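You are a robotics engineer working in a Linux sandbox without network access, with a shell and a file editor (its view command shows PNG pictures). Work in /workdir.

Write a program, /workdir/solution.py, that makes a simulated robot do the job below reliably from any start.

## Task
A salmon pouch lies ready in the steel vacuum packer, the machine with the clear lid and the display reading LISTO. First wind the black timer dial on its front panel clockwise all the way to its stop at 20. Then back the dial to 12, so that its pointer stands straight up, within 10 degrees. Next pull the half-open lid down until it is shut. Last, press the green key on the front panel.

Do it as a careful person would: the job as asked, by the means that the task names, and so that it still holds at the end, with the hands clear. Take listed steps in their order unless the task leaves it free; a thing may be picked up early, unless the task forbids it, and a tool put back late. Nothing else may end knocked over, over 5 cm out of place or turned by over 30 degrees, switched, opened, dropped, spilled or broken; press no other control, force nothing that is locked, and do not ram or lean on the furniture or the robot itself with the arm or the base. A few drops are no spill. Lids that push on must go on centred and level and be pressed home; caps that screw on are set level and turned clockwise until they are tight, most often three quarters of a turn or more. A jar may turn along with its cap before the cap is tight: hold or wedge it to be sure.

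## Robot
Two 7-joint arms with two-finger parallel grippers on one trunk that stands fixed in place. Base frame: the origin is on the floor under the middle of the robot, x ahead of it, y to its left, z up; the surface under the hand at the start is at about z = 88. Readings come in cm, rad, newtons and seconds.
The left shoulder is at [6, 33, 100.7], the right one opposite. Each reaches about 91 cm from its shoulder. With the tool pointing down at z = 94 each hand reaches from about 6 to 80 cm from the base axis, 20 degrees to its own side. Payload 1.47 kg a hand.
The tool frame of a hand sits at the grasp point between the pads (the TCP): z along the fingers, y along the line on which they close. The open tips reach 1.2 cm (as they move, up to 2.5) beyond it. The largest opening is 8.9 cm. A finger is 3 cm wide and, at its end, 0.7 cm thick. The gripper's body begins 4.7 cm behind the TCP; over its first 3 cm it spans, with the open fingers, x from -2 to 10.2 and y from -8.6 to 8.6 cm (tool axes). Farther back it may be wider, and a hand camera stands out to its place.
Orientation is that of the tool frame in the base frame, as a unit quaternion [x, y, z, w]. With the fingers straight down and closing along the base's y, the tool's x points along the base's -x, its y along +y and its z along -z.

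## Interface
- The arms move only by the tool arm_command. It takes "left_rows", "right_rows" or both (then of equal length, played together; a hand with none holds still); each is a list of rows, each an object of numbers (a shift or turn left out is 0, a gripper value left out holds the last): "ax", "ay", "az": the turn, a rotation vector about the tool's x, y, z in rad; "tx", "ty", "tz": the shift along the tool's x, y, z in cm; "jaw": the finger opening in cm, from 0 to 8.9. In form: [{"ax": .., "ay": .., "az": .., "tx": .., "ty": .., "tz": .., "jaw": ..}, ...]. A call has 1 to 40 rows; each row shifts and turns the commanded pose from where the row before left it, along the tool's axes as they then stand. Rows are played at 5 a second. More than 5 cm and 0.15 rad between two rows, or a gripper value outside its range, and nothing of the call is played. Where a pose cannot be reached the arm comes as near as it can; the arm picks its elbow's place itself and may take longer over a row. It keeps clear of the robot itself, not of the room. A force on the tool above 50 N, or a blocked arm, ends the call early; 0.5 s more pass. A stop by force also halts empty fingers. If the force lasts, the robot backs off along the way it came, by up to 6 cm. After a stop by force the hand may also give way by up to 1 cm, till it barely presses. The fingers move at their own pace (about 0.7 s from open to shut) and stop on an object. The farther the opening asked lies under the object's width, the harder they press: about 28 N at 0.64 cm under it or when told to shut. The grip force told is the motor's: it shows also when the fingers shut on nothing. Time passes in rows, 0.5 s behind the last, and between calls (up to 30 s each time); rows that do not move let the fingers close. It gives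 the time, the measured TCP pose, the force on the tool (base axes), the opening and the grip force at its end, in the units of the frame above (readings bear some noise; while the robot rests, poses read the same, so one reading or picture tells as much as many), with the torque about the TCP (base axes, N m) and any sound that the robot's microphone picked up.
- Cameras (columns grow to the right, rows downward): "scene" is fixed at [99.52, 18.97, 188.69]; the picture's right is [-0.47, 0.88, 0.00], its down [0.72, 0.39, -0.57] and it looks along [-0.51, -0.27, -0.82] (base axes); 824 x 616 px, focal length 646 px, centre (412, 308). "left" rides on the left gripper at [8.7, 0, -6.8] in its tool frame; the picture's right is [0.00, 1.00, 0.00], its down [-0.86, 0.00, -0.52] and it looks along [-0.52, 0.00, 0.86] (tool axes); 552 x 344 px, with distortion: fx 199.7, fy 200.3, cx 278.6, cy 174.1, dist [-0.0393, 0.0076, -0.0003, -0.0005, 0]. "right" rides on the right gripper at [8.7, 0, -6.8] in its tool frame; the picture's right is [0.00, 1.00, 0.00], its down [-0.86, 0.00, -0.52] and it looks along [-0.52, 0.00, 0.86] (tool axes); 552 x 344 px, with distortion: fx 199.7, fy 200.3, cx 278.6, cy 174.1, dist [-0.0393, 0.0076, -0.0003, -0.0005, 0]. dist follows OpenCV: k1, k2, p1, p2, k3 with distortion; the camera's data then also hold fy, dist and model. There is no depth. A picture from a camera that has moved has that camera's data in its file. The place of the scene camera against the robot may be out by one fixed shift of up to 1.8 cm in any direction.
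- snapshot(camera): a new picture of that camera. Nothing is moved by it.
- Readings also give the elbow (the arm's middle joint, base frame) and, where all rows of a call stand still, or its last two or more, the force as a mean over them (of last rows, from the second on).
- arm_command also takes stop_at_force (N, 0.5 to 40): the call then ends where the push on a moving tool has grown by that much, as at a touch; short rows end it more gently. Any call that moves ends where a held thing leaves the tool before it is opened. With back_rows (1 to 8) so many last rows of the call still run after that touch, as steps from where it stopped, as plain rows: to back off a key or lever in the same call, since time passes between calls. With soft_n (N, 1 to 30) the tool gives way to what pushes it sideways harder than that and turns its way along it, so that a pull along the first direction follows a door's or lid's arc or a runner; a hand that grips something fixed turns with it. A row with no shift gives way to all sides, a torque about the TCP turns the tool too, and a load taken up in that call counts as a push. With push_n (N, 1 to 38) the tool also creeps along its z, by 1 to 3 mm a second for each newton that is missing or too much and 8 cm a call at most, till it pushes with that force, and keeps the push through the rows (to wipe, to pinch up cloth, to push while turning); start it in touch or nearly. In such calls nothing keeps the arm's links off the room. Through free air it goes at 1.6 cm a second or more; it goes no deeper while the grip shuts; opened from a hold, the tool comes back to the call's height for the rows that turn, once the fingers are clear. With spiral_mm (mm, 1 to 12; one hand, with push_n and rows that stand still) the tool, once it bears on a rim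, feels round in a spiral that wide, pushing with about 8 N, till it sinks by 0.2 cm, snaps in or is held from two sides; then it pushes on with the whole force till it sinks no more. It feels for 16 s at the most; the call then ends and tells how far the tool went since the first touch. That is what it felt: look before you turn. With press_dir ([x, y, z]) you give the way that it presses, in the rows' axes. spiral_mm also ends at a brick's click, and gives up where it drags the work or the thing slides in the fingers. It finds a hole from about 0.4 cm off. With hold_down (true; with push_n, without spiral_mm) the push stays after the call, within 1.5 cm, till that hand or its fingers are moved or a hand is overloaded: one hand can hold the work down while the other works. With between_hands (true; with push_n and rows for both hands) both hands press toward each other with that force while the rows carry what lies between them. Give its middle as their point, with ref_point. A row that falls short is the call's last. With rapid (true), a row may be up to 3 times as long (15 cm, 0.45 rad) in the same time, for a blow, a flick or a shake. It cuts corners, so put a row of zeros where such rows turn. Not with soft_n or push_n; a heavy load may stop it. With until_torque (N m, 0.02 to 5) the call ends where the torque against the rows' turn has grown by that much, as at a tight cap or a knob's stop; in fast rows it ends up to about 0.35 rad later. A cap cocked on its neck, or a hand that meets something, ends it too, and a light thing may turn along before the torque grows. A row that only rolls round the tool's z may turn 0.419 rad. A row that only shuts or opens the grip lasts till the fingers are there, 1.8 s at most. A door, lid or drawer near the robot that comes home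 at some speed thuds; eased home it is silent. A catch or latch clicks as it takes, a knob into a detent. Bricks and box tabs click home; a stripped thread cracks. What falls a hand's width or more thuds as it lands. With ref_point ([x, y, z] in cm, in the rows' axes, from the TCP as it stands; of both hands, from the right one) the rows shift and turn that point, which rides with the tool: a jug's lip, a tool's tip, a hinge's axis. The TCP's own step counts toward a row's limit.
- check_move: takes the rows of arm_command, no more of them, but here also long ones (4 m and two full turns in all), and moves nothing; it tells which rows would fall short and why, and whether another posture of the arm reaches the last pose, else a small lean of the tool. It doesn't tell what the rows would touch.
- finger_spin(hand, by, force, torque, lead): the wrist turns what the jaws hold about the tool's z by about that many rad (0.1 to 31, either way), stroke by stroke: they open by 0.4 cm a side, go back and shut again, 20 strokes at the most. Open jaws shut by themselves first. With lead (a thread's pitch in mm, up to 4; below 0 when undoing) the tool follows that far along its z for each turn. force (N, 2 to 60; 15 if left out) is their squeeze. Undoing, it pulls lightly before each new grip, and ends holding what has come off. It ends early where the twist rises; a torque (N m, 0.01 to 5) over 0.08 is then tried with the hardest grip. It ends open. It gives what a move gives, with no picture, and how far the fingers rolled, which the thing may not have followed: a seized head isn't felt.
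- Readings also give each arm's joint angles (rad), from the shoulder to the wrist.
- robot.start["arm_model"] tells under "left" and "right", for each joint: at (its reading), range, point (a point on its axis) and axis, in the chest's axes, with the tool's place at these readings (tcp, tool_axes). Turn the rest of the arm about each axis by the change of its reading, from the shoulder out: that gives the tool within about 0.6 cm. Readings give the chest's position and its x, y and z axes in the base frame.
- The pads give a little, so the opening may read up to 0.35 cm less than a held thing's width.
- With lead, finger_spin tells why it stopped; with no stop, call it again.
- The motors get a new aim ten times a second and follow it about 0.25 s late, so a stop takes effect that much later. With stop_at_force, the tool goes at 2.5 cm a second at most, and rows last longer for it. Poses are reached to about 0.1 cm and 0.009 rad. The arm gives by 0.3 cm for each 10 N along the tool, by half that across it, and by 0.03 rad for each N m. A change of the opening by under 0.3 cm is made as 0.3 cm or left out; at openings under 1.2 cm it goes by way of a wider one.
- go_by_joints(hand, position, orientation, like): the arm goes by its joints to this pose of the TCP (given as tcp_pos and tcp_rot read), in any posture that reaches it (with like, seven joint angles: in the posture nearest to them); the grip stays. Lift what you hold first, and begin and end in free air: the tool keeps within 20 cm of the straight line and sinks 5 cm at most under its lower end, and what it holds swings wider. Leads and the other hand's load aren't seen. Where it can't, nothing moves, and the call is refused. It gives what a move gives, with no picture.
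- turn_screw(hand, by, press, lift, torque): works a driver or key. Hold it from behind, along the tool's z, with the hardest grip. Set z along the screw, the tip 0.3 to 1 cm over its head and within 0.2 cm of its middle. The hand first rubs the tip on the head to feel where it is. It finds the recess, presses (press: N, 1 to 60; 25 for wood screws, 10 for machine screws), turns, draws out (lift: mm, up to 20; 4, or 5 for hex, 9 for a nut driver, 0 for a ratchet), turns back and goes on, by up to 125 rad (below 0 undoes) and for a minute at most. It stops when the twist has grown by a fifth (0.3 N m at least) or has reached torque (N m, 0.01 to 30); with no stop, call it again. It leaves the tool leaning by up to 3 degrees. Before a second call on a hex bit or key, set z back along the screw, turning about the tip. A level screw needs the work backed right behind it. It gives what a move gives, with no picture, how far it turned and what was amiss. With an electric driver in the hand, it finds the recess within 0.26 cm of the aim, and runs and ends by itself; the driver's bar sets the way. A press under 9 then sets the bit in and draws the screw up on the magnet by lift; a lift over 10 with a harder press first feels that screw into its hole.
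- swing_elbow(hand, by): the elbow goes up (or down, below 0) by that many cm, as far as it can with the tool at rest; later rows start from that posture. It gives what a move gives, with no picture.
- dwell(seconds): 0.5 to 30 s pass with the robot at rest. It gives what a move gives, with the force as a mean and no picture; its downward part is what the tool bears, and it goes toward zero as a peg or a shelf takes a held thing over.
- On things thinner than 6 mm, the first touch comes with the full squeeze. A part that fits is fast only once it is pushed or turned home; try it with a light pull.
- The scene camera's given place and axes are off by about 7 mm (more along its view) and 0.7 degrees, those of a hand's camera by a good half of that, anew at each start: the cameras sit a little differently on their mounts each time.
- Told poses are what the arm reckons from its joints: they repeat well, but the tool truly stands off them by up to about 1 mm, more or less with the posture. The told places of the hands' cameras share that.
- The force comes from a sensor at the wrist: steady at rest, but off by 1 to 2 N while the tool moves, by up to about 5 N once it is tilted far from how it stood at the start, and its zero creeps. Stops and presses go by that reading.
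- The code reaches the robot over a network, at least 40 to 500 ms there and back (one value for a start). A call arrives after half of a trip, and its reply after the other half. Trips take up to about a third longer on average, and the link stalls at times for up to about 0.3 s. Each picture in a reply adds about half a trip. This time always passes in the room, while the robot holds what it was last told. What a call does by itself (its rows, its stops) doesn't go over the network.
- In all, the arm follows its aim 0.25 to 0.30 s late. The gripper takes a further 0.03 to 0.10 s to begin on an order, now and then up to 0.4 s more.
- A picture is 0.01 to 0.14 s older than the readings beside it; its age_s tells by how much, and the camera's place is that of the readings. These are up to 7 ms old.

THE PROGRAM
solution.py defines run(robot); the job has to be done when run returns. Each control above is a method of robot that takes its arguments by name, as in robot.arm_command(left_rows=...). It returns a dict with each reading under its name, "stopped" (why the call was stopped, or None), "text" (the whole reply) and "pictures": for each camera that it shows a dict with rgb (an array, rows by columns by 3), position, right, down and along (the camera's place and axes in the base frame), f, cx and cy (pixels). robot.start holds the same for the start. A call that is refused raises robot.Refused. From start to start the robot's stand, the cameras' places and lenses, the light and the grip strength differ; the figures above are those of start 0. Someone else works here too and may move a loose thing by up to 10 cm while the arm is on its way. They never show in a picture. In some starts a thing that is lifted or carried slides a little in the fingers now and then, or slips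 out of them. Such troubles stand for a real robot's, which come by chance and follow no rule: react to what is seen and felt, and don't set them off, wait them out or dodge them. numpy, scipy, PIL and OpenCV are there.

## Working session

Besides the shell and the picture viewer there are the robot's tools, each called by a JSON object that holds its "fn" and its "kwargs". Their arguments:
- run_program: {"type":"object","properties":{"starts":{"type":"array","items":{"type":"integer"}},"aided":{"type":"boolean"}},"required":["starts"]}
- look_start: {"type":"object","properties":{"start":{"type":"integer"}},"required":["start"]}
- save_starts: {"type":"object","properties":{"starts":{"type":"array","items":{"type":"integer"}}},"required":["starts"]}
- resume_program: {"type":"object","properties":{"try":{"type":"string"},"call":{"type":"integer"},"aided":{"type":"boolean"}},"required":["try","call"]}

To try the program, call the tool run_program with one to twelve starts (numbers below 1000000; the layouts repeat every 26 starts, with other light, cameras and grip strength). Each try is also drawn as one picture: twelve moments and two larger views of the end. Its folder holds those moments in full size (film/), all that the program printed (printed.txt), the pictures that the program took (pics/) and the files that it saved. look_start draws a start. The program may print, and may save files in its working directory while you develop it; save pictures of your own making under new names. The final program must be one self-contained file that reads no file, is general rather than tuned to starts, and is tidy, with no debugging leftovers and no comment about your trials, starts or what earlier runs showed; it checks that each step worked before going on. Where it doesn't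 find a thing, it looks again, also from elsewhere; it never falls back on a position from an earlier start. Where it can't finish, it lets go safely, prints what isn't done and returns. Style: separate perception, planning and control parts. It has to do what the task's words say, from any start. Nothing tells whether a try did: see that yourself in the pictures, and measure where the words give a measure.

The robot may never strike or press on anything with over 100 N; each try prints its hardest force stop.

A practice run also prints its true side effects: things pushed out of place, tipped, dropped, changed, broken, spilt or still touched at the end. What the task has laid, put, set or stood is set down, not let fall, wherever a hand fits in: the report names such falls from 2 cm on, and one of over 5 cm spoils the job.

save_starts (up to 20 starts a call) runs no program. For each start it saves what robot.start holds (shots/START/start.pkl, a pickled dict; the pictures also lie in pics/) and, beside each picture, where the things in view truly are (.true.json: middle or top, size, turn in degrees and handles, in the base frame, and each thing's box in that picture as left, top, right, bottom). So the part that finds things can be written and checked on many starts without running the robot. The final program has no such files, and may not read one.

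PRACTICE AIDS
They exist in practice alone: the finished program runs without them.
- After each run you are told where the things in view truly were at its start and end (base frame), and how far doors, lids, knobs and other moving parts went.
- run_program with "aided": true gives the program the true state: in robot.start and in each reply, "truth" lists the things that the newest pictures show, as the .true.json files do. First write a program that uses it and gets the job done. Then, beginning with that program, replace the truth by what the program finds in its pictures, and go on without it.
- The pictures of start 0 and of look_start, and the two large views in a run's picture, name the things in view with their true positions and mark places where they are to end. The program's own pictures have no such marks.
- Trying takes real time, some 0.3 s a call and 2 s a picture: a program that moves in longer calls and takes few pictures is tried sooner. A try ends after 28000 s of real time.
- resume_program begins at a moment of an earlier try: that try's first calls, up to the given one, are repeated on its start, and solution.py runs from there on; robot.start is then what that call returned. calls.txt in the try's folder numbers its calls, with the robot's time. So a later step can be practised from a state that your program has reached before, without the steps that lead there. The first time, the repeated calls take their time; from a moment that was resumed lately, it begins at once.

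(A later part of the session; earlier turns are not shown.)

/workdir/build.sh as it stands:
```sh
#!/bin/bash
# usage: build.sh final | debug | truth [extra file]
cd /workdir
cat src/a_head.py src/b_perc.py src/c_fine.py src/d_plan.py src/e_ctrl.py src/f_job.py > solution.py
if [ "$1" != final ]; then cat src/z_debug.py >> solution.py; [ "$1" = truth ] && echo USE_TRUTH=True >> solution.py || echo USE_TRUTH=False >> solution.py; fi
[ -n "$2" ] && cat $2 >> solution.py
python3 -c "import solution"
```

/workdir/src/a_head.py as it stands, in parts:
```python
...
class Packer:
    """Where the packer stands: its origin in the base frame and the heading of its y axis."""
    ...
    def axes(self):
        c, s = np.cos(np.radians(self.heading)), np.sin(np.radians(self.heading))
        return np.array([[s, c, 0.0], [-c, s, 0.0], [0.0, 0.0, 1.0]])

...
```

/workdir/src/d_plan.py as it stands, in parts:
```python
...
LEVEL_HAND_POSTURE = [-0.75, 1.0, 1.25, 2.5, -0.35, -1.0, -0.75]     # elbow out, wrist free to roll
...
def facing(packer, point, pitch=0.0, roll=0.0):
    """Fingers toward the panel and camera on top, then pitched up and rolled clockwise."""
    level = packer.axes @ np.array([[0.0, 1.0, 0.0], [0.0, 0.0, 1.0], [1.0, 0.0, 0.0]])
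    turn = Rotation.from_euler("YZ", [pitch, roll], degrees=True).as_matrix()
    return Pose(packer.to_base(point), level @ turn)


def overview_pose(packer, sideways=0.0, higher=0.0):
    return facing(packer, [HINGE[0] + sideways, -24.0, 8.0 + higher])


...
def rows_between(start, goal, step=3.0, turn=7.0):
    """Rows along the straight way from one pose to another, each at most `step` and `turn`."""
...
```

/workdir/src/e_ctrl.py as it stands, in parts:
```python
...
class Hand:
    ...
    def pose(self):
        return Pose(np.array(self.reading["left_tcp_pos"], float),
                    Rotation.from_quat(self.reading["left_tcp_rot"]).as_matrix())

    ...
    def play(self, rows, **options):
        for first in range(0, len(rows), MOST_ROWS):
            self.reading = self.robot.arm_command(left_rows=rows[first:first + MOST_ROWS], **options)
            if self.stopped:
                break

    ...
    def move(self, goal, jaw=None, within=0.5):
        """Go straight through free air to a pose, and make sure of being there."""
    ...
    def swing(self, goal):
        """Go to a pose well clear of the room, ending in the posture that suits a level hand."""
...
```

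{"fn": "run_program", "kwargs": {"starts": [1,2,3,11], "aided": true}}

```text
start 1: the program ran to its end; ended at 87 s after 50 calls; force stops 0; side effects: none; picture: runs/006_start1/film.png
truly, at the start (base frame, cm): vacuum time dial middle [78.7, 6.2, 96.5], turned to 0.0 degrees (shut 0.0, open 180.0); vacuum packer lid middle [87.7, -24.1, 123.0], turned to 25.0 degrees (shut 0.0, open 60.0); vacuum start key middle [61.0, -12.9, 96.5], slid to -0.0 (shut 0.0, open 0.5); ice bowl middle [30.8, -45.0, 92.5], turned 45.0 degrees; vacuum stop key middle [56.4, -17.5, 96.5], slid to -0.0 (shut 0.0, open 0.5)
truly, at the end (base frame, cm): vacuum time dial middle [78.7, 6.2, 96.5], turned to 90.0 degrees (shut 0.0, open 180.0); vacuum packer lid middle [85.6, -22.0, 113.0], turned to -0.0 degrees (shut 0.0, open 60.0); vacuum start key middle [61.0, -12.9, 96.5], slid to -0.0 (shut 0.0, open 0.5); vacuum stop key middle [56.4, -17.5, 96.5], slid to -0.0 (shut 0.0, open 0.5); ice bowl middle [30.8, -45.0, 92.5], turned 45.0 degrees; packing counter first drawer middle [70.5, 7.3, 75.3], slid to 0.0 (shut 0.0, open 34.0)
truly, parts that move: vacuum time dial turns from 0 (shut) to 180 (open) degrees: 0 at the start, 0 to 180 on the way, 90 at the end; vacuum packer lid turns from 0 (shut) to 60 (open) degrees: 25 at the start, -0 to 25 on the way, -0 at the end; vacuum start key slides from 0 (shut) to 5 (open) mm: -0 at the start, -0 to 3.8 on the way, -0 at the end; vacuum stop key slides from 0 (shut) to 5 (open) mm: -0 at the start, -0 to -0 on the way, -0 at the end; packing counter first drawer slides from 0 (shut) to 340 (open) mm: 0 at the start, 0 to 0 on the way, 0 at the end
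 14.53] e [ -0.   19.  -89.9] F [0.  0.4 0.3] T [ 0.3  -0.15  0.04] w 1.55 q [-0.5  1.7  1.7  2.  -0.4 -0.7  0.1] stopped in row 20 (left hand): the force on the tool changed by as much as was asked; the commanded pose now lies on the row's line, as far along as the tool got
68.3 let_go/withdraw/set_jaw n=1 p [15.12 -4.45 14.53] e [ -0.   18.5 -89.9] F [ 0.4 -0.1 -0.5] T [ 0.08 -0.04  0.03] w 5.05 q [-0.5  1.7  1.7  2.  -0.4 -0.7  0.1]
69.6 let_go/withdraw/move n=3 p [ 15.05 -13.05  11.65] e [ -0.   18.3 -90. ] F [ 0.3 -0.  -0.3] T [ 0.06 -0.04  0.  ] w 5.05 q [-0.8  1.8  1.6  2.3 -0.4 -0.8  0.1]
73.0 shut_lid/move n=14 p [ 15.   -23.96   7.97] e [0.1 0.  0.2] F [-0.1 -0.1 -0.3] T [ 0.06 -0.02 -0.04] w 8.88 q [-1.2  0.9  1.4  2.7 -0.5 -0.9 -0.6]
   snap shut_lid/look_at_lid/look/look [90.0, -0.0, -0.0]
   fit True 48 [ 0.42 -0.06  0.33] -1.11 [-1.05 -1.01 -0.57] [-0.54  1.26  0.12]
    vacuum packer lid -0.9245160984974846
Done: shut the lid (it stands at -0.0 degrees)
75.1 press_key/swing n=0 p [ 14.99 -24.04   7.96] e [0.1 0.1 0. ] F [-0.1  0.1 -0.4] T [ 0.09 -0.02 -0.06] w 8.88 q [-1.2  1.3  1.6  2.8 -0.1 -0.8 -1.2]
   snap press_key/look/look [90.0, -0.0, -0.0]
   fit True 48 [ 0.4  -0.07  0.34] -1.09 [-1.05 -0.98 -0.57] [-0.54  1.21  0.19]
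77.5 press_key/move n=7 p [ 26.04 -10.39   0.02] e [0.1 0.2 0.2] F [-0.2 -0.1 -0.4] T [ 0.08 -0.03 -0.05] w 0.0 q [-0.4  1.5  1.4  2.3 -0.2 -1.1 -1.3]
   snap press_key/look/look [90.0, -0.0, -0.0]
   fit False 48 [0. 0. 0.] 0.0 [0. 0. 0.] [0. 0. 0.]
79.0 press_key/move n=2 p [26.04 -4.72 -0.08] e [ 0.1 -0.2 -0.3] F [-0.  -0.3 -0.4] T [ 0.08 -0.03 -0.05] w 0.0 q [-0.3  1.5  1.4  2.1 -0.2 -1.  -1.3]
83.4 press_key/creep n=22 p [26.04 -3.11 -0.01] e [-0.  -0.2 -0.3] F [ 0.3 -4.4 -0.2] T [ 0.11 -0.03 -0.02] w 0.0 q [-0.3  1.5  1.4  2.  -0.2 -1.  -1.3] heard: click stopped in row 19 (left hand): the force on the tool changed by as much as was asked; the commanded pose now lies on the row's line, as far along as the tool got
84.5 press_key/withdraw/move n=2 p [25.99 -6.99 -0.01] e [ 0.1 -0.3 -0.3] F [-0.1 -0.1 -0.5] T [ 0.11 -0.02 -0.05] w 0.0 q [-0.3  1.4  1.4  2.2 -0.2 -1.1 -1.3]
86.8 press_key/move n=8 p [ 15.06 -24.     7.96] e [-0.1  0.  -0. ] F [-0.1 -0.2 -0.5] T [ 0.11 -0.02 -0.04] w 8.88 q [-1.2  1.3  1.6  2.8 -0.1 -0.8 -1.2]
   snap press_key/look/look [90.0, -0.0, -0.0]
   fit True 48 [ 0.38 -0.08  0.34] -1.14 [-1.05 -0.97 -0.56] [-0.54  1.17  0.24]
Done: press the green key (the display has changed 0.34 True)

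start 2: the program ran to its end; ended at 11 s after 6 calls; force stops 0; side effects: none; picture: runs/006_start2/film.png
truly, at the start (base frame, cm): vacuum time dial middle [75.1, 2.6, 96.5], turned to 0.0 degrees (shut 0.0, open 180.0); vacuum packer lid middle [84.2, -27.6, 123.0], turned to 25.0 degrees (shut 0.0, open 60.0); vacuum start key middle [57.4, -16.4, 96.5], slid to -0.0 (shut 0.0, open 0.5); vacuum stop key middle [52.8, -21.0, 96.5], slid to -0.0 (shut 0.0, open 0.5); ice bowl middle [27.3, -48.5, 92.5], turned 45.0 degrees
truly, at the end (base frame, cm): vacuum time dial middle [75.1, 2.6, 96.5], turned to 0.0 degrees (shut 0.0, open 180.0); vacuum packer lid middle [84.2, -27.6, 123.0], turned to 25.0 degrees (shut 0.0, open 60.0); vacuum start key middle [57.4, -16.4, 96.5], slid to -0.0 (shut 0.0, open 0.5); packing counter first drawer middle [67.0, 3.7, 75.3], slid to 0.0 (shut 0.0, open 34.0); vacuum stop key middle [52.8, -21.0, 96.5], slid to -0.0 (shut 0.0, open 0.5); ice bowl middle [27.3, -48.5, 92.5], turned 45.0 degrees; tuna pouch middle [100.1, 15.8, 89.2]
truly, parts that move: vacuum time dial turns from 0 (shut) to 180 (open) degrees: 0 at the start, 0 to 0 on the way, 0 at the end; vacuum packer lid turns from 0 (shut) to 60 (open) degrees: 25 at the start, 25 to 25 on the way, 25 at the end; vacuum start key slides from 0 (shut) to 5 (open) mm: -0 at the start, -0 to -0 on the way, -0 at the end; vacuum stop key slides from 0 (shut) to 5 (open) mm: -0 at the start, -0 to -0 on the way, -0 at the end; packing counter first drawer slides from 0 (shut) to 340 (open) mm: 0 at the start, 0 to 0 on the way, 0 at the end
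4.5 survey/swing n=0 p [ 15.9  -23.96   7.55] e [1.2 0.  0. ] F [0.1 2.8 1.2] T [-0.21  0.06  0.1 ] w 8.89 q [-0.  -0.4  0.4  2.7  2.7  0.9 -2.7]
   snap survey/look [0.0, 25.0, -0.0]
   fit True 48 [ 0.39 -0.81  0.29] 0.66 [-0. -0. -0.] [-0.77  0.06 -0.1 ]
7.9 survey/move n=12 p [  1.41 -13.87   0.81] e [-0.2 -0.4 72.9] F [-0.1  2.5  0.9] T [-0.16  0.06  0.07] w 2.99 q [-1.6 -1.4  1.7  2.3  3.1  1.6 -3.1] left hand out of reach, approached as far as the arm can: row 12 (row 12: joint 5, 7 at its end (1 is at the shoulder); short by 1.8 cm and 0.122 rad)
8.7 survey/move n=2 p [  1.08 -13.71   0.82] e [-0.2 -1.1 74.1] F [0.6 2.7 1. ] T [-0.18  0.08  0.17] w 2.99 q [-1.7 -1.4  1.7  2.3  3.1  1.6 -3.1] left hand out of reach, approached as far as the arm can: row 1 (row 1: joint 5, 7 at its end (1 is at the shoulder); short by 0.6 cm and 0.052 rad)
9.5 survey/move n=1 p [  0.96 -13.65   0.83] e [-0.1 -1.  74.5] F [0.3 2.8 1. ] T [-0.18  0.06  0.14] w 2.99 q [-1.7 -1.4  1.7  2.3  3.1  1.6 -3.1] left hand out of reach, approached as far as the arm can: row 1 (row 1: joint 5, 7 at its end (1 is at the shoulder); short by 1.4 cm and 0.105 rad)
Could not find the packer: a pose is out of the arm's reach
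10.7 let_go/withdraw/move n=3 p [  0.93 -22.57   1.04] e [ 0.  -1.1 74.6] F [-0.6  2.4  0.7] T [-0.13  0.06  0.02] w 2.99 q [-1.6 -1.4  1.6  2.6  3.   1.8 -3.1]
Not done: find the packer; wind the dial to its stop; back the dial to 12; shut the lid; press the green key

start 3: the program ran to its end; ended at 83 s after 50 calls; force stops 0; side effects: none; picture: runs/006_start3/film.png
truly, at the start (base frame, cm): vacuum time dial middle [78.7, -0.9, 96.5], turned to 0.0 degrees (shut 0.0, open 180.0); vacuum packer lid middle [87.7, -31.2, 123.0], turned to 25.0 degrees (shut 0.0, open 60.0); vacuum start key middle [61.0, -19.9, 96.5], slid to -0.0 (shut 0.0, open 0.5); vacuum stop key middle [56.4, -24.5, 96.5], slid to -0.0 (shut 0.0, open 0.5); ice bowl middle [30.8, -52.0, 92.5], turned 45.0 degrees
truly, at the end (base frame, cm): vacuum time dial middle [78.7, -0.9, 96.5], turned to 90.1 degrees (shut 0.0, open 180.0); vacuum packer lid middle [85.6, -29.0, 113.0], turned to -0.0 degrees (shut 0.0, open 60.0); vacuum start key middle [61.0, -19.9, 96.5], slid to -0.0 (shut 0.0, open 0.5); vacuum stop key middle [56.4, -24.5, 96.5], slid to -0.0 (shut 0.0, open 0.5); packing counter first drawer middle [70.5, 0.2, 75.3], slid to 0.0 (shut 0.0, open 34.0); ice bowl middle [30.8, -52.0, 92.5], turned 45.0 degrees
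truly, parts that move: vacuum time dial turns from 0 (shut) to 180 (open) degrees: 0 at the start, 0 to 180 on the way, 90.1 at the end; vacuum packer lid turns from 0 (shut) to 60 (open) degrees: 25 at the start, 0 to 25 on the way, -0 at the end; vacuum start key slides from 0 (shut) to 5 (open) mm: -0 at the start, -0 to 3.8 on the way, -0 at the end; vacuum stop key slides from 0 (shut) to 5 (open) mm: -0 at the start, -0 to -0 on the way, -0 at the end; packing counter first drawer slides from 0 (shut) to 340 (open) mm: 0 at the start, 0 to 0 on the way, 0 at the end
 [  0.5  18.8 -90. ] F [-1.2  1.2  0. ] T [ 0.14 -0.04  0.15] w 1.57 q [-0.2  1.4  1.4  1.8 -0.5 -0.9  0.5] stopped in row 20 (left hand): the force on the tool changed by as much as was asked; the commanded pose now lies on the row's line, as far along as the tool got
65.0 let_go/withdraw/set_jaw n=1 p [15.1  -4.62 14.4 ] e [  0.4  18.2 -90.1] F [-1.3 -0.6 -0.7] T [ 0.06  0.07 -0.16] w 5.04 q [-0.3  1.4  1.4  1.8 -0.5 -0.9  0.5]
66.4 let_go/withdraw/move n=4 p [ 15.13 -13.12  11.62] e [  0.4  18.1 -90.1] F [-1.6 -0.6 -0.6] T [ 0.06  0.08 -0.19] w 5.04 q [-0.5  1.4  1.4  2.1 -0.5 -1.   0.5]
69.8 shut_lid/move n=14 p [ 15.05 -23.99   7.91] e [-0.3  0.3 -0.2] F [-1.1 -0.4 -0.4] T [ 0.05  0.01 -0.16] w 8.88 q [-0.6  0.5  1.1  2.6 -0.4 -1.1 -0.3]
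   snap shut_lid/look_at_lid/look/look [90.1, -0.0, -0.0]
   fit True 48 [ 0.36 -0.42  0.38] -0.88 [-0.74 -0.63 -0.31] [-0.93  1.8  -0.41]
    vacuum packer lid -0.1537109517954841
Done: shut the lid (it stands at -0.0 degrees)
71.2 press_key/swing n=0 p [ 14.98 -24.04   8.03] e [0.1 0.  0. ] F [-1.4 -0.4 -0.9] T [ 0.13  0.01 -0.19] w 8.88 q [-0.8  0.8  1.4  2.6 -0.3 -1.  -0.7]
   snap press_key/look/look [90.1, -0.0, -0.0]
   fit True 48 [ 0.38 -0.48  0.36] -0.85 [-0.73 -0.7  -0.35] [-1.11  1.82 -0.38]
73.4 press_key/move n=7 p [ 26.07 -10.43  -0.12] e [-0.   0.1  0.1] F [-1.5 -0.5 -0.5] T [ 0.07 -0.   -0.18] w 0.0 q [-0.1  1.1  1.1  2.1 -0.1 -1.2 -0.9]
   snap press_key/look/look [90.1, -0.0, -0.0]
   fit False 48 [0. 0. 0.] 0.0 [0. 0. 0.] [0. 0. 0.]
75.0 press_key/move n=2 p [25.97 -4.67  0.  ] e [ 0.  -0.1 -0.3] F [-1.1 -0.7 -0.8] T [ 0.11 -0.   -0.15] w 0.0 q [ 0.1  1.2  1.1  1.9 -0.1 -1.1 -0.9]
79.1 press_key/creep n=22 p [25.96 -3.05  0.04] e [ 0.  -0.1 -0.3] F [-1.8 -4.4 -0.4] T [ 0.16 -0.   -0.13] w 0.0 q [ 0.1  1.2  1.   1.8 -0.1 -1.  -0.9] heard: click stopped in row 18 (left hand): the force on the tool changed by as much as was asked; the commanded pose now lies on the row's line, as far along as the tool got
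80.2 press_key/withdraw/move n=2 p [26.04 -6.92  0.05] e [-0.  -0.1  0.1] F [-1.1 -0.4 -0.7] T [ 0.08  0.02 -0.14] w 0.0 q [ 0.   1.2  1.   2.  -0.1 -1.1 -0.9]
82.5 press_key/move n=8 p [ 14.98 -24.04   7.87] e [-0.  -0.   0.1] F [-1.3  0.  -0.6] T [ 0.09  0.01 -0.18] w 8.88 q [-0.8  0.8  1.3  2.6 -0.3 -1.1 -0.6]
   snap press_key/look/look [90.1, -0.0, -0.0]
   fit True 48 [ 0.38 -0.5   0.35] -0.85 [-0.73 -0.73 -0.36] [-1.19  1.82 -0.36]
Done: press the green key (the display has changed 0.48 True)

start 11: the program ran to its end; ended at 12 s after 6 calls; force stops 0; side effects: none; picture: runs/006_start11/film.png
truly, at the start (base frame, cm): vacuum time dial middle [82.2, 2.6, 96.5], turned to 0.0 degrees (shut 0.0, open 180.0); vacuum packer lid middle [91.3, -27.6, 123.0], turned to 25.0 degrees (shut 0.0, open 60.0); vacuum start key middle [64.5, -16.4, 96.5], slid to -0.0 (shut 0.0, open 0.5); ice bowl middle [34.4, -48.5, 92.5], turned 45.0 degrees; vacuum stop key middle [59.9, -21.0, 96.5], slid to -0.0 (shut 0.0, open 0.5)
truly, at the end (base frame, cm): vacuum time dial middle [82.2, 2.6, 96.5], turned to 0.0 degrees (shut 0.0, open 180.0); vacuum packer lid middle [91.3, -27.6, 123.0], turned to 25.0 degrees (shut 0.0, open 60.0); vacuum start key middle [64.5, -16.4, 96.5], slid to -0.0 (shut 0.0, open 0.5); packing counter first drawer middle [74.0, 3.7, 75.3], slid to 0.0 (shut 0.0, open 34.0); ice bowl middle [34.4, -48.5, 92.5], turned 45.0 degrees; vacuum stop key middle [59.9, -21.0, 96.5], slid to -0.0 (shut 0.0, open 0.5); tuna pouch middle [107.2, 15.8, 89.2]
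truly, parts that move: vacuum time dial turns from 0 (shut) to 180 (open) degrees: 0 at the start, 0 to 0 on the way, 0 at the end; vacuum packer lid turns from 0 (shut) to 60 (open) degrees: 25 at the start, 25 to 25 on the way, 25 at the end; vacuum start key slides from 0 (shut) to 5 (open) mm: -0 at the start, -0 to -0 on the way, -0 at the end; vacuum stop key slides from 0 (shut) to 5 (open) mm: -0 at the start, -0 to -0 on the way, -0 at the end; packing counter first drawer slides from 0 (shut) to 340 (open) mm: 0 at the start, 0 to 0 on the way, 0 at the end
4.5 survey/swing n=0 p [ 15.59 -23.81   8.  ] e [ 1.  -0.2  0.3] F [-0.3 -0.1 -0.8] T [ 0.13 -0.01 -0.05] w 8.88 q [-0.7 -0.3  1.   2.5  2.6  1.  -2.6]
   snap survey/look [0.0, 25.0, -0.0]
   fit True 48 [ 0.35 -1.01 -0.5 ] 1.03 [-0. -0. -0.] [-0.4   0.47 -0.77]
8.8 survey/move n=12 p [  1.04 -13.64   0.63] e [-0.  -0.3 74.1] F [-0.7  0.  -0.9] T [ 0.15 -0.01 -0.1 ] w 3.0 q [-1.9 -1.4  1.7  2.   3.1  1.5 -3.1] left hand out of reach, approached as far as the arm can: row 12 (row 12: joint 5, 7 at its end (1 is at the shoulder); short by 1.4 cm and 0.105 rad)
9.8 survey/move n=1 p [  0.83 -13.49   0.57] e [ 0.  -0.7 75. ] F [-0.1 -0.1 -0.9] T [ 0.14 -0.   -0.03] w 3.0 q [-1.9 -1.4  1.7  2.   3.1  1.5 -3.1] left hand out of reach, approached as far as the arm can: row 1 (row 1: joint 5, 7 at its end (1 is at the shoulder); short by 1.2 cm and 0.087 rad)
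10.7 survey/move n=1 p [  0.66 -13.44   0.61] e [-0.  -1.2 75.5] F [-0.1 -0.1 -1. ] T [ 0.17 -0.01 -0.03] w 3.0 q [-1.9 -1.4  1.7  2.   3.1  1.5 -3.1] left hand out of reach, approached as far as the arm can: row 1 (row 1: joint 5, 7 at its end (1 is at the shoulder); short by 1.0 cm and 0.07 rad)
Could not find the packer: a pose is out of the arm's reach
12.3 let_go/withdraw/move n=3 p [  0.62 -22.46   0.78] e [ 0.2 -1.1 75.4] F [-0.5  0.1 -1.1] T [ 0.16 -0.01 -0.07] w 3.0 q [-1.8 -1.4  1.7  2.3  3.   1.7 -3.1]
Not done: find the packer; wind the dial to its stop; back the dial to 12; shut the lid; press the green key
```

```bash
cd /workdir; cat > ed.py <<'E'
def sub(f,a,b):
    f='/workdir/src/'+f+'.py';s=open(f).read(); assert s.count(a)==1,(f,a,s.count(a)); open(f,'w').write(s.replace(a,b))
E
python3 - <<'E'
from ed import sub
sub('d_plan','[-0.75, 1.0, 1.25, 2.5, -0.35, -1.0, -0.75]','[2.4, -1.0, -1.9, 2.5, -0.35, -1.0, -0.75]')
sub('d_plan','''def search_poses(start):''','''def raising_pose(start, goal):
    """A pose on the way from fingers down to a level hand.

    Passing it turns the camera from behind the hand round by the right, where the last joint has room.
    """
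    forward = goal.axes[:, 2]
    heading = np.degrees(np.arctan2(forward[1], forward[0]))
    position = 0.3 * start.position + 0.7 * goal.position
    position[2] = max(start.position[2] - 4.0, goal.position[2])
    return facing(Packer(position, max(heading - 15.0, -90.0)), np.zeros(3), pitch=-45.0)


def search_poses(start):''')
sub('e_ctrl','''        """Go to a pose well clear of the room, ending in the posture that suits a level hand."""
        try:
            self.reading = self.robot.go_by_joints(
                hand="left", position=goal.position.tolist(), like=LEVEL_HAND_POSTURE,
                orientation=Rotation.from_matrix(goal.axes).as_quat().tolist())
        except self.robot.Refused:
            self.move(goal, within=2.0)
''','''        """Go to a pose well clear of the room, ending in a posture in which a level hand can roll."""
        if self.pose.axes[2, 2] < -0.9:
            self.move(raising_pose(self.pose, goal), within=2.0)
        self.play(rows_between(self.pose, goal))
        for _ in range(3):
            if self.stopped or np.abs(self.reading["left_joint angles"][4::2]).max() < 1.7:
                break
            try:
                self.reading = self.robot.go_by_joints(
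                    hand="left", position=goal.position.tolist(), like=LEVEL_HAND_POSTURE,
                    orientation=Rotation.from_matrix(goal.axes).as_quat().tolist())
            except self.robot.Refused:
                break
        self.move(goal, within=2.0)
''')
sub('f_job','''        self.hand.swing(overview_pose(self.packer))
        idle_face''','''        self.hand.swing(overview_pose(self.packer))
        idle_face''')
E
./build.sh truth
```

```text
(no output)
```

{"fn": "run_program", "kwargs": {"starts": [2,4,6,11], "aided": true}}

```text
start 2: the program ran to its end; ended at 85 s after 51 calls; force stops 0; side effects: none; picture: runs/007_start2/film.png
truly, at the start (base frame, cm): vacuum time dial middle [75.1, 2.6, 96.5], turned to 0.0 degrees (shut 0.0, open 180.0); vacuum packer lid middle [84.2, -27.6, 123.0], turned to 25.0 degrees (shut 0.0, open 60.0); vacuum start key middle [57.4, -16.4, 96.5], slid to -0.0 (shut 0.0, open 0.5); vacuum stop key middle [52.8, -21.0, 96.5], slid to -0.0 (shut 0.0, open 0.5); ice bowl middle [27.3, -48.5, 92.5], turned 45.0 degrees
truly, at the end (base frame, cm): vacuum time dial middle [75.1, 2.6, 96.5], turned to 90.3 degrees (shut 0.0, open 180.0); vacuum packer lid middle [82.1, -25.5, 113.0], turned to -0.0 degrees (shut 0.0, open 60.0); vacuum start key middle [57.4, -16.4, 96.5], slid to -0.0 (shut 0.0, open 0.5); vacuum stop key middle [52.8, -21.0, 96.5], slid to -0.0 (shut 0.0, open 0.5); packing counter first drawer middle [67.0, 3.7, 75.3], slid to 0.0 (shut 0.0, open 34.0); ice bowl middle [27.3, -48.5, 92.5], turned 45.0 degrees
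truly, parts that move: vacuum time dial turns from 0 (shut) to 180 (open) degrees: 0 at the start, 0 to 180 on the way, 90.3 at the end; vacuum packer lid turns from 0 (shut) to 60 (open) degrees: 25 at the start, -0 to 25 on the way, -0 at the end; vacuum start key slides from 0 (shut) to 5 (open) mm: -0 at the start, -0 to 4.2 on the way, -0 at the end; vacuum stop key slides from 0 (shut) to 5 (open) mm: -0 at the start, -0 to -0 on the way, -0 at the end; packing counter first drawer slides from 0 (shut) to 340 (open) mm: 0 at the start, 0 to 0 on the way, 0 at the end
.6  14.43] e [ -0.   19.  -89.9] F [-1.1  3.5  1.5] T [0.25 0.08 0.07] w 1.56 q [ 2.8 -1.2 -1.8  2.  -0.5 -1.   0.7] stopped in row 21 (left hand): the force on the tool changed by as much as was asked; the commanded pose now lies on the row's line, as far along as the tool got
68.3 let_go/withdraw/set_jaw n=1 p [14.87 -4.5  14.45] e [ -0.   18.5 -89.9] F [-0.4  3.  -0.1] T [0.11 0.09 0.04] w 5.04 q [ 2.8 -1.2 -1.8  2.  -0.5 -1.   0.7]
69.5 let_go/withdraw/move n=3 p [ 14.88 -13.06  11.66] e [  0.1  18.5 -89.9] F [-0.4  3.2  0.7] T [0.   0.08 0.06] w 5.04 q [ 2.6 -1.2 -1.9  2.3 -0.5 -1.2  0.7]
73.0 shut_lid/move n=14 p [ 15.04 -24.02   7.88] e [0.1 0.1 0. ] F [-0.1  2.6  0.8] T [-0.15  0.06  0.09] w 8.89 q [ 2.4 -0.4 -2.1  2.7 -0.5 -1.2 -0.2]
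   snap shut_lid/look_at_lid/look/look [90.3, -0.0, -0.0]
   fit True 48 [ 0.32 -0.42  0.38] -0.87 [-0.84 -0.08 -0.05] [-0.81  1.39  0.65]
    vacuum packer lid 0.47785355685814135
Done: shut the lid (it stands at -0.0 degrees)
74.1 press_key/swing n=1 p [ 15.06 -24.01   7.97] e [0.1 0.1 0. ] F [-0.5  2.6  1.3] T [-0.21  0.06  0.02] w 8.89 q [ 2.4 -0.4 -2.1  2.7 -0.5 -1.2 -0.2]
   snap press_key/look/look [90.3, -0.0, -0.0]
   fit True 48 [ 0.32 -0.46  0.38] -0.96 [-0.84 -0.1  -0.07] [-0.9   1.39  0.66]
76.5 press_key/move n=7 p [ 26.06 -10.46  -0.02] e [-0.2  0.  -0. ] F [-0.8  2.9  1.4] T [-0.24  0.07 -0.01] w 0.0 q [ 3.  -1.1 -2.   2.3 -0.1 -1.3 -0.9]
   snap press_key/look/look [90.3, -0.0, -0.0]
   fit False 48 [0. 0. 0.] 0.0 [0. 0. 0.] [0. 0. 0.]
77.8 press_key/move n=2 p [25.93 -4.65  0.1 ] e [-0.1  0.  -0. ] F [-0.3  2.4  1.1] T [-0.18  0.06  0.05] w 0.0 q [ 3.1 -1.2 -2.   2.1 -0.1 -1.2 -1. ]
81.9 press_key/creep n=22 p [25.94 -3.06  0.05] e [-0.2  0.  -0. ] F [-0.6 -0.1  0.9] T [-0.16  0.08  0.03] w 0.0 q [ 3.  -1.3 -1.9  2.  -0.1 -1.1 -1.1] heard: click stopped in row 18 (left hand): the force on the tool changed by as much as was asked; the commanded pose now lies on the row's line, as far along as the tool got
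82.9 press_key/withdraw/move n=2 p [25.91 -7.    0.07] e [-0.2  0.  -0. ] F [-0.4  2.7  0.7] T [-0.13  0.08  0.05] w 0.0 q [ 3.  -1.3 -1.9  2.2 -0.1 -1.2 -1.1]
85.2 press_key/move n=8 p [ 15.13 -24.04   7.94] e [ 0.1 -0.1 -0. ] F [-0.5  2.9  1. ] T [-0.17  0.07  0.03] w 8.89 q [ 2.1 -1.  -1.6  2.8 -0.2 -1.  -0.9]
   snap press_key/look/look [90.3, -0.0, -0.0]
   fit True 48 [ 0.33 -0.49  0.37] -1.01 [-0.84 -0.13 -0.1 ] [-0.99  1.4   0.67]
Done: press the green key (the display has changed 0.46 True)

start 4: the program ran to its end; ended at 93 s after 51 calls; force stops 0; side effects: none; picture: runs/007_start4/film.png
truly, at the start (base frame, cm): vacuum time dial middle [78.7, 6.2, 96.5], turned to 0.0 degrees (shut 0.0, open 180.0); vacuum packer lid middle [87.7, -24.1, 123.0], turned to 25.0 degrees (shut 0.0, open 60.0); vacuum start key middle [61.0, -12.9, 96.5], slid to -0.0 (shut 0.0, open 0.5); ice bowl middle [30.8, -45.0, 92.5], turned 45.0 degrees; vacuum stop key middle [56.4, -17.5, 96.5], slid to -0.0 (shut 0.0, open 0.5)
truly, at the end (base frame, cm): vacuum time dial middle [78.7, 6.2, 96.5], turned to 90.2 degrees (shut 0.0, open 180.0); vacuum packer lid middle [85.6, -22.0, 113.0], turned to -0.0 degrees (shut 0.0, open 60.0); vacuum start key middle [61.0, -12.9, 96.5], slid to -0.0 (shut 0.0, open 0.5); vacuum stop key middle [56.4, -17.5, 96.5], slid to -0.0 (shut 0.0, open 0.5); ice bowl middle [30.8, -45.0, 92.5], turned 45.0 degrees; packing counter first drawer middle [70.5, 7.3, 75.3], slid to 0.0 (shut 0.0, open 34.0)
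truly, parts that move: vacuum time dial turns from 0 (shut) to 180 (open) degrees: 0 at the start, 0 to 180 on the way, 90.2 at the end; vacuum packer lid turns from 0 (shut) to 60 (open) degrees: 25 at the start, -0 to 25 on the way, -0 at the end; vacuum start key slides from 0 (shut) to 5 (open) mm: -0 at the start, -0 to 3.9 on the way, -0 at the end; vacuum stop key slides from 0 (shut) to 5 (open) mm: -0 at the start, -0 to -0 on the way, -0 at the end; packing counter first drawer slides from 0 (shut) to 340 (open) mm: 0 at the start, 0 to 0 on the way, 0 at the end
2] e [  0.1  18.9 -89.8] F [-1.   1.1  1.1] T [-0.03 -0.11 -0.32] w 1.55 q [ 2.7 -1.7 -1.5  2.  -0.4 -0.7  0.2] stopped in row 18 (left hand): the force on the tool changed by as much as was asked; the commanded pose now lies on the row's line, as far along as the tool got
72.1 let_go/withdraw/set_jaw n=1 p [14.9  -4.5  14.51] e [ -0.   18.4 -89.7] F [-0.8 -0.6  0.4] T [-0.07  0.06 -0.12] w 5.03 q [ 2.6 -1.7 -1.5  2.  -0.4 -0.7  0.2]
73.4 let_go/withdraw/move n=3 p [ 14.88 -13.13  11.67] e [ -0.   18.4 -89.7] F [-0.8 -0.8  0. ] T [-0.03  0.04 -0.1 ] w 5.03 q [ 2.4 -1.7 -1.6  2.3 -0.5 -0.8  0.2]
76.9 shut_lid/move n=14 p [ 14.93 -23.97   7.95] e [0.1 0.  0. ] F [-0.8 -0.5  0.2] T [-0.04  0.02 -0.12] w 8.88 q [ 2.  -0.8 -1.8  2.7 -0.5 -0.9 -0.5]
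   snap shut_lid/look_at_lid/look/look [90.2, -0.0, -0.0]
   fit True 48 [ 0.04 -0.72  0.15] -0.69 [-0.33  0.26  0.28] [-0.54  0.55  0.25]
    vacuum packer lid 0.6429203041203616
Done: shut the lid (it stands at -0.0 degrees)
78.4 press_key/swing n=1 p [ 15.1  -23.93   8.  ] e [ 0.   0.  -0.3] F [-0.9 -0.6 -0.2] T [ 0.02  0.02 -0.14] w 8.88 q [ 2.  -0.8 -1.8  2.7 -0.5 -0.9 -0.5]
   snap press_key/look/look [90.2, -0.0, -0.0]
   fit True 48 [ 0.08 -0.78  0.2 ] -0.87 [-0.45  0.2   0.28] [-0.61  0.72  0.34]
82.0 press_key/move n=7 p [ 25.91 -10.55   0.07] e [-0.   0.1  0.1] F [-0.9 -0.4  0.1] T [-0.02  0.01 -0.14] w 0.0 q [ 2.9 -1.1 -2.1  2.3 -0.2 -1.2 -0.8]
   snap press_key/look/look [90.2, -0.0, -0.0]
   fit False 48 [0. 0. 0.] 0.0 [0. 0. 0.] [0. 0. 0.]
84.0 press_key/move n=2 p [26.08 -4.64 -0.01] e [-0.   0.1  0.1] F [-0.4 -0.4 -0.1] T [ 0.01  0.02 -0.07] w 0.0 q [ 3.  -1.2 -2.1  2.1 -0.2 -1.1 -0.9]
88.6 press_key/creep n=22 p [26.08 -3.1  -0.04] e [-0.2 -0.3 -0.2] F [-0.3 -4.5  0.2] T [ 0.02  0.01 -0.11] w 0.0 q [ 3.  -1.2 -2.1  2.  -0.2 -1.1 -0.8] heard: click stopped in row 20 (left hand): the force on the tool changed by as much as was asked; the commanded pose now lies on the row's line, as far along as the tool got
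90.5 press_key/withdraw/move n=2 p [26.18 -6.87 -0.03] e [-0.2 -0.3 -0.2] F [-0.8 -0.3  0.1] T [-0.01  0.01 -0.12] w 0.0 q [ 2.9 -1.1 -2.1  2.2 -0.2 -1.1 -0.8]
93.0 press_key/move n=8 p [ 14.97 -23.99   7.96] e [0.1 0.1 0. ] F [-1.1 -0.5  0. ] T [ 0.    0.01 -0.15] w 8.88 q [ 2.  -0.8 -1.8  2.7 -0.5 -0.9 -0.6]
   snap press_key/look/look [90.2, -0.0, -0.0]
   fit True 48 [ 0.1  -0.81  0.23] -0.93 [-0.52  0.16  0.28] [-0.68  0.8   0.39]
Done: press the green key (the display has changed 0.44 True)

start 6: the program ran to its end; ended at 79 s after 46 calls; force stops 0; side effects: none; picture: runs/007_start6/film.png
truly, at the start (base frame, cm): vacuum time dial middle [78.7, -0.9, 96.5], turned to 0.0 degrees (shut 0.0, open 180.0); vacuum packer lid middle [87.7, -31.2, 123.0], turned to 25.0 degrees (shut 0.0, open 60.0); vacuum start key middle [61.0, -19.9, 96.5], slid to -0.0 (shut 0.0, open 0.5); vacuum stop key middle [56.4, -24.5, 96.5], slid to -0.0 (shut 0.0, open 0.5); ice bowl middle [30.8, -52.0, 92.5], turned 45.0 degrees
truly, at the end (base frame, cm): vacuum time dial middle [78.7, -0.9, 96.5], turned to 90.0 degrees (shut 0.0, open 180.0); vacuum packer lid middle [85.6, -29.0, 113.0], turned to -0.0 degrees (shut 0.0, open 60.0); vacuum start key middle [61.0, -19.9, 96.5], slid to -0.0 (shut 0.0, open 0.5); vacuum stop key middle [56.4, -24.5, 96.5], slid to -0.0 (shut 0.0, open 0.5); packing counter first drawer middle [70.5, 0.2, 75.3], slid to 0.0 (shut 0.0, open 34.0); ice bowl middle [30.8, -52.0, 92.5], turned 45.0 degrees
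truly, parts that move: vacuum time dial turns from 0 (shut) to 180 (open) degrees: 0 at the start, 0 to 180 on the way, 90 at the end; vacuum packer lid turns from 0 (shut) to 60 (open) degrees: 25 at the start, -0 to 25 on the way, -0 at the end; vacuum start key slides from 0 (shut) to 5 (open) mm: -0 at the start, -0 to -0 on the way, -0 at the end; vacuum stop key slides from 0 (shut) to 5 (open) mm: -0 at the start, -0 to -0 on the way, -0 at the end; packing counter first drawer slides from 0 (shut) to 340 (open) mm: 0 at the start, 0 to 0 on the way, 0 at the end
035 rad)
66.0 shut_lid/pull_lid/creep n=27 p [14.94 -4.62 16.71] e [ -0.9  15.6 -89.6] F [ 1.4 -6.6  2.6] T [ 0.07 -0.11 -0.13] w 1.56 q [ 2.8 -2.  -1.1  1.6 -3.1  0.3  2.5] left hand out of reach, approached as far as the arm can: row 16 (row 16: joint 2, 5 at its end (1 is at the shoulder); short by 0.3 cm and 0.017 rad)
69.8 shut_lid/pull_lid/creep n=27 p [14.92 -4.67 15.3 ] e [ -1.6  15.  -89.4] F [ 3.  -7.5  2.6] T [ 0.25 -0.17  0.37] w 1.56 q [ 2.8 -2.  -1.1  1.6 -3.1  0.3  2.5] left hand out of reach, approached as far as the arm can: row 16 (row 16: joint 2, 5 at its end (1 is at the shoulder); short by 0.3 cm and 0.017 rad)
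73.4 shut_lid/pull_lid/creep n=27 p [14.93 -4.67 14.49] e [ -2.2  14.4 -89.3] F [ 0.3 -4.   0.5] T [-0.07  0.11 -0.1 ] w 1.56 q [ 2.8 -2.  -1.1  1.6 -3.1  0.3  2.5] stopped in row 15 (left hand): the force on the tool changed by as much as was asked; the commanded pose now lies on the row's line, as far along as the tool got
74.6 let_go/withdraw/set_jaw n=1 p [14.93 -4.67 14.49] e [ -2.2  14.4 -89.3] F [ 1.4 -3.5 -0.8] T [ 0.01 -0.04  0.26] w 5.04 q [ 2.8 -2.  -1.1  1.6 -3.1  0.3  2.5]
75.5 let_go/withdraw/move n=4 p [14.62 -7.89 13.86] e [ -2.8  13.6 -89.1] F [ 1.3 -3.8 -0.9] T [ 0.02 -0.04  0.25] w 5.04 q [ 2.7 -2.  -1.2  1.8 -3.1  0.3  2.5] left hand out of reach, approached as far as the arm can: row 2 (row 2: joint 2, 5 at its end (1 is at the shoulder); short by 1.2 cm and 0.017 rad)
76.5 let_go/withdraw/move n=2 p [ 14.57 -10.68  13.21] e [ -2.9  13.4 -89.3] F [ 1.4 -3.7 -0.7] T [ 0.01 -0.05  0.27] w 5.04 q [ 2.6 -2.  -1.3  1.9 -3.1  0.3  2.6] left hand out of reach, approached as far as the arm can: row 2 (row 2: joint 2, 5 at its end (1 is at the shoulder); short by 2.9 cm and 0.017 rad)
77.3 let_go/withdraw/move n=1 p [ 14.47 -11.69  12.92] e [ -2.9  13.4 -89.3] F [ 1.  -3.5 -0.9] T [ 0.04 -0.04  0.23] w 5.04 q [ 2.5 -2.  -1.3  1.9 -3.1  0.3  2.6] left hand out of reach, approached as far as the arm can: row 1 (row 1: joint 2, 5 at its end (1 is at the shoulder); short by 1.8 cm and 0.017 rad)
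Could not shut the lid: a pose is out of the arm's reach
78.1 let_go/withdraw/set_jaw n=1 p [ 14.47 -11.67  12.96] e [ -2.9  13.4 -89.3] F [ 1.4 -3.5 -1.1] T [ 0.08 -0.05  0.26] w 5.04 q [ 2.5 -2.  -1.3  1.9 -3.1  0.3  2.6]
79.4 let_go/withdraw/move n=3 p [ 13.96 -20.42  11.03] e [ -3.   12.7 -89. ] F [ 1.3 -3.6 -0.5] T [-0.03 -0.04  0.28] w 5.04 q [ 2.2 -2.  -1.4  2.2 -3.1  0.4  2.7]
Not done: shut the lid; press the green key

start 11: the program ran to its end; ended at 101 s after 51 calls; force stops 0; side effects: none; picture: runs/007_start11/film.png
truly, at the start (base frame, cm): vacuum time dial middle [82.2, 2.6, 96.5], turned to 0.0 degrees (shut 0.0, open 180.0); vacuum packer lid middle [91.3, -27.6, 123.0], turned to 25.0 degrees (shut 0.0, open 60.0); vacuum start key middle [64.5, -16.4, 96.5], slid to -0.0 (shut 0.0, open 0.5); ice bowl middle [34.4, -48.5, 92.5], turned 45.0 degrees; vacuum stop key middle [59.9, -21.0, 96.5], slid to -0.0 (shut 0.0, open 0.5)
truly, at the end (base frame, cm): vacuum time dial middle [82.2, 2.6, 96.5], turned to 89.9 degrees (shut 0.0, open 180.0); vacuum packer lid middle [89.1, -25.5, 113.0], turned to -0.0 degrees (shut 0.0, open 60.0); vacuum start key middle [64.5, -16.4, 96.5], slid to -0.0 (shut 0.0, open 0.5); vacuum stop key middle [59.9, -21.0, 96.5], slid to -0.0 (shut 0.0, open 0.5); packing counter first drawer middle [74.0, 3.7, 75.3], slid to 0.0 (shut 0.0, open 34.0); ice bowl middle [34.4, -48.5, 92.5], turned 45.0 degrees
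truly, parts that move: vacuum time dial turns from 0 (shut) to 180 (open) degrees: 0 at the start, 0 to 180 on the way, 89.9 at the end; vacuum packer lid turns from 0 (shut) to 60 (open) degrees: 25 at the start, -0 to 25 on the way, -0 at the end; vacuum start key slides from 0 (shut) to 5 (open) mm: -0 at the start, -0 to 4.3 on the way, -0 at the end; vacuum stop key slides from 0 (shut) to 5 (open) mm: -0 at the start, -0 to -0 on the way, -0 at the end; packing counter first drawer slides from 0 (shut) to 340 (open) mm: 0 at the start, 0 to 0 on the way, 0 at the end
-0.1 -1.6  0.8] T [0.21 0.04 0.14] w 1.56 q [ 3.  -1.1 -2.1  1.6 -0.6 -0.9  1.1] stopped in row 21 (left hand): the force on the tool changed by as much as was asked; the commanded pose now lies on the row's line, as far along as the tool got
78.9 let_go/withdraw/set_jaw n=1 p [14.88 -4.7  14.45] e [  0.3  18.3 -89.9] F [-0.6 -0.3 -0.9] T [ 0.12  0.02 -0.08] w 5.04 q [ 2.9 -1.1 -2.1  1.6 -0.6 -0.9  1.1]
81.3 let_go/withdraw/move n=4 p [ 14.91 -13.11  11.49] e [  0.3  18.3 -89.9] F [-0.4 -0.1 -1. ] T [ 0.14 -0.   -0.06] w 5.04 q [ 2.8 -1.  -2.1  2.  -0.6 -1.1  1.1]
84.8 shut_lid/move n=14 p [ 14.93 -23.97   8.05] e [ 0.1  0.  -0. ] F [-0.4 -0.1 -0.4] T [ 0.07 -0.   -0.05] w 8.88 q [ 2.6 -0.4 -2.3  2.5 -0.6 -1.1 -0.1]
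   snap shut_lid/look_at_lid/look/look [89.9, -0.0, -0.0]
   fit True 48 [ 0.51 -0.63  0.44] 0.12 [-0.64 -0.84 -0.5 ] [-0.38  1.78 -0.38]
    vacuum packer lid -0.6189307845078175
Done: shut the lid (it stands at -0.0 degrees)
86.4 press_key/swing n=1 p [ 15.08 -24.06   7.99] e [-0.1  0.  -0. ] F [-0.1  0.1 -0.8] T [ 0.13 -0.   -0.02] w 8.88 q [ 2.6 -0.4 -2.3  2.5 -0.6 -1.1 -0.1]
   snap press_key/look/look [89.9, -0.0, -0.0]
   fit True 48 [ 0.52 -0.66  0.43] 0.13 [-0.64 -0.88 -0.51] [-0.48  1.81 -0.38]
89.9 press_key/move n=7 p [ 25.85 -10.55   0.08] e [-0.1  0.  -0. ] F [-0.3  0.  -1. ] T [ 0.16 -0.01 -0.05] w 0.0 q [ 3.  -1.1 -2.1  2.1 -0.2 -1.1 -0.8]
   snap press_key/look/look [89.9, -0.0, -0.0]
   fit True 32 [ 0.54 -0.65  0.37] 0.7 [-0.46 -0.88 -0.51] [-0.45  1.52 -0.6 ]
91.8 press_key/move n=2 p [26.04 -4.67 -0.06] e [-0.1  0.  -0. ] F [-0.4  0.1 -0.8] T [ 0.13 -0.01 -0.07] w 0.0 q [ 3.1 -1.2 -2.   1.9 -0.2 -1.  -0.9]
96.1 press_key/creep n=22 p [26.05 -3.08 -0.02] e [-0.1  0.  -0. ] F [-0.2 -2.8 -0.8] T [ 0.2   0.01 -0.03] w 0.0 q [ 3.1 -1.4 -1.9  1.8 -0.2 -0.9 -1.1] heard: click stopped in row 17 (left hand): the force on the tool changed by as much as was asked; the commanded pose now lies on the row's line, as far along as the tool got
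98.0 press_key/withdraw/move n=2 p [26.03 -6.95 -0.06] e [-0.1  0.  -0. ] F [ 0.1  0.1 -1.1] T [ 0.18 -0.01  0.  ] w 0.0 q [ 3.  -1.3 -1.9  2.  -0.2 -1.  -1.1]
100.4 press_key/move n=8 p [ 15.12 -24.03   8.02] e [-0.1  0.  -0. ] F [-0.4  0.4 -0.8] T [ 0.15 -0.01 -0.05] w 8.88 q [ 2.1 -1.1 -1.7  2.6 -0.3 -0.8 -0.9]
   snap press_key/look/look [89.9, -0.0, -0.0]
   fit True 48 [ 0.54 -0.66  0.38] 0.66 [-0.47 -0.87 -0.51] [-0.44  1.53 -0.59]
Done: press the green key (the display has changed 0.52 True)
```

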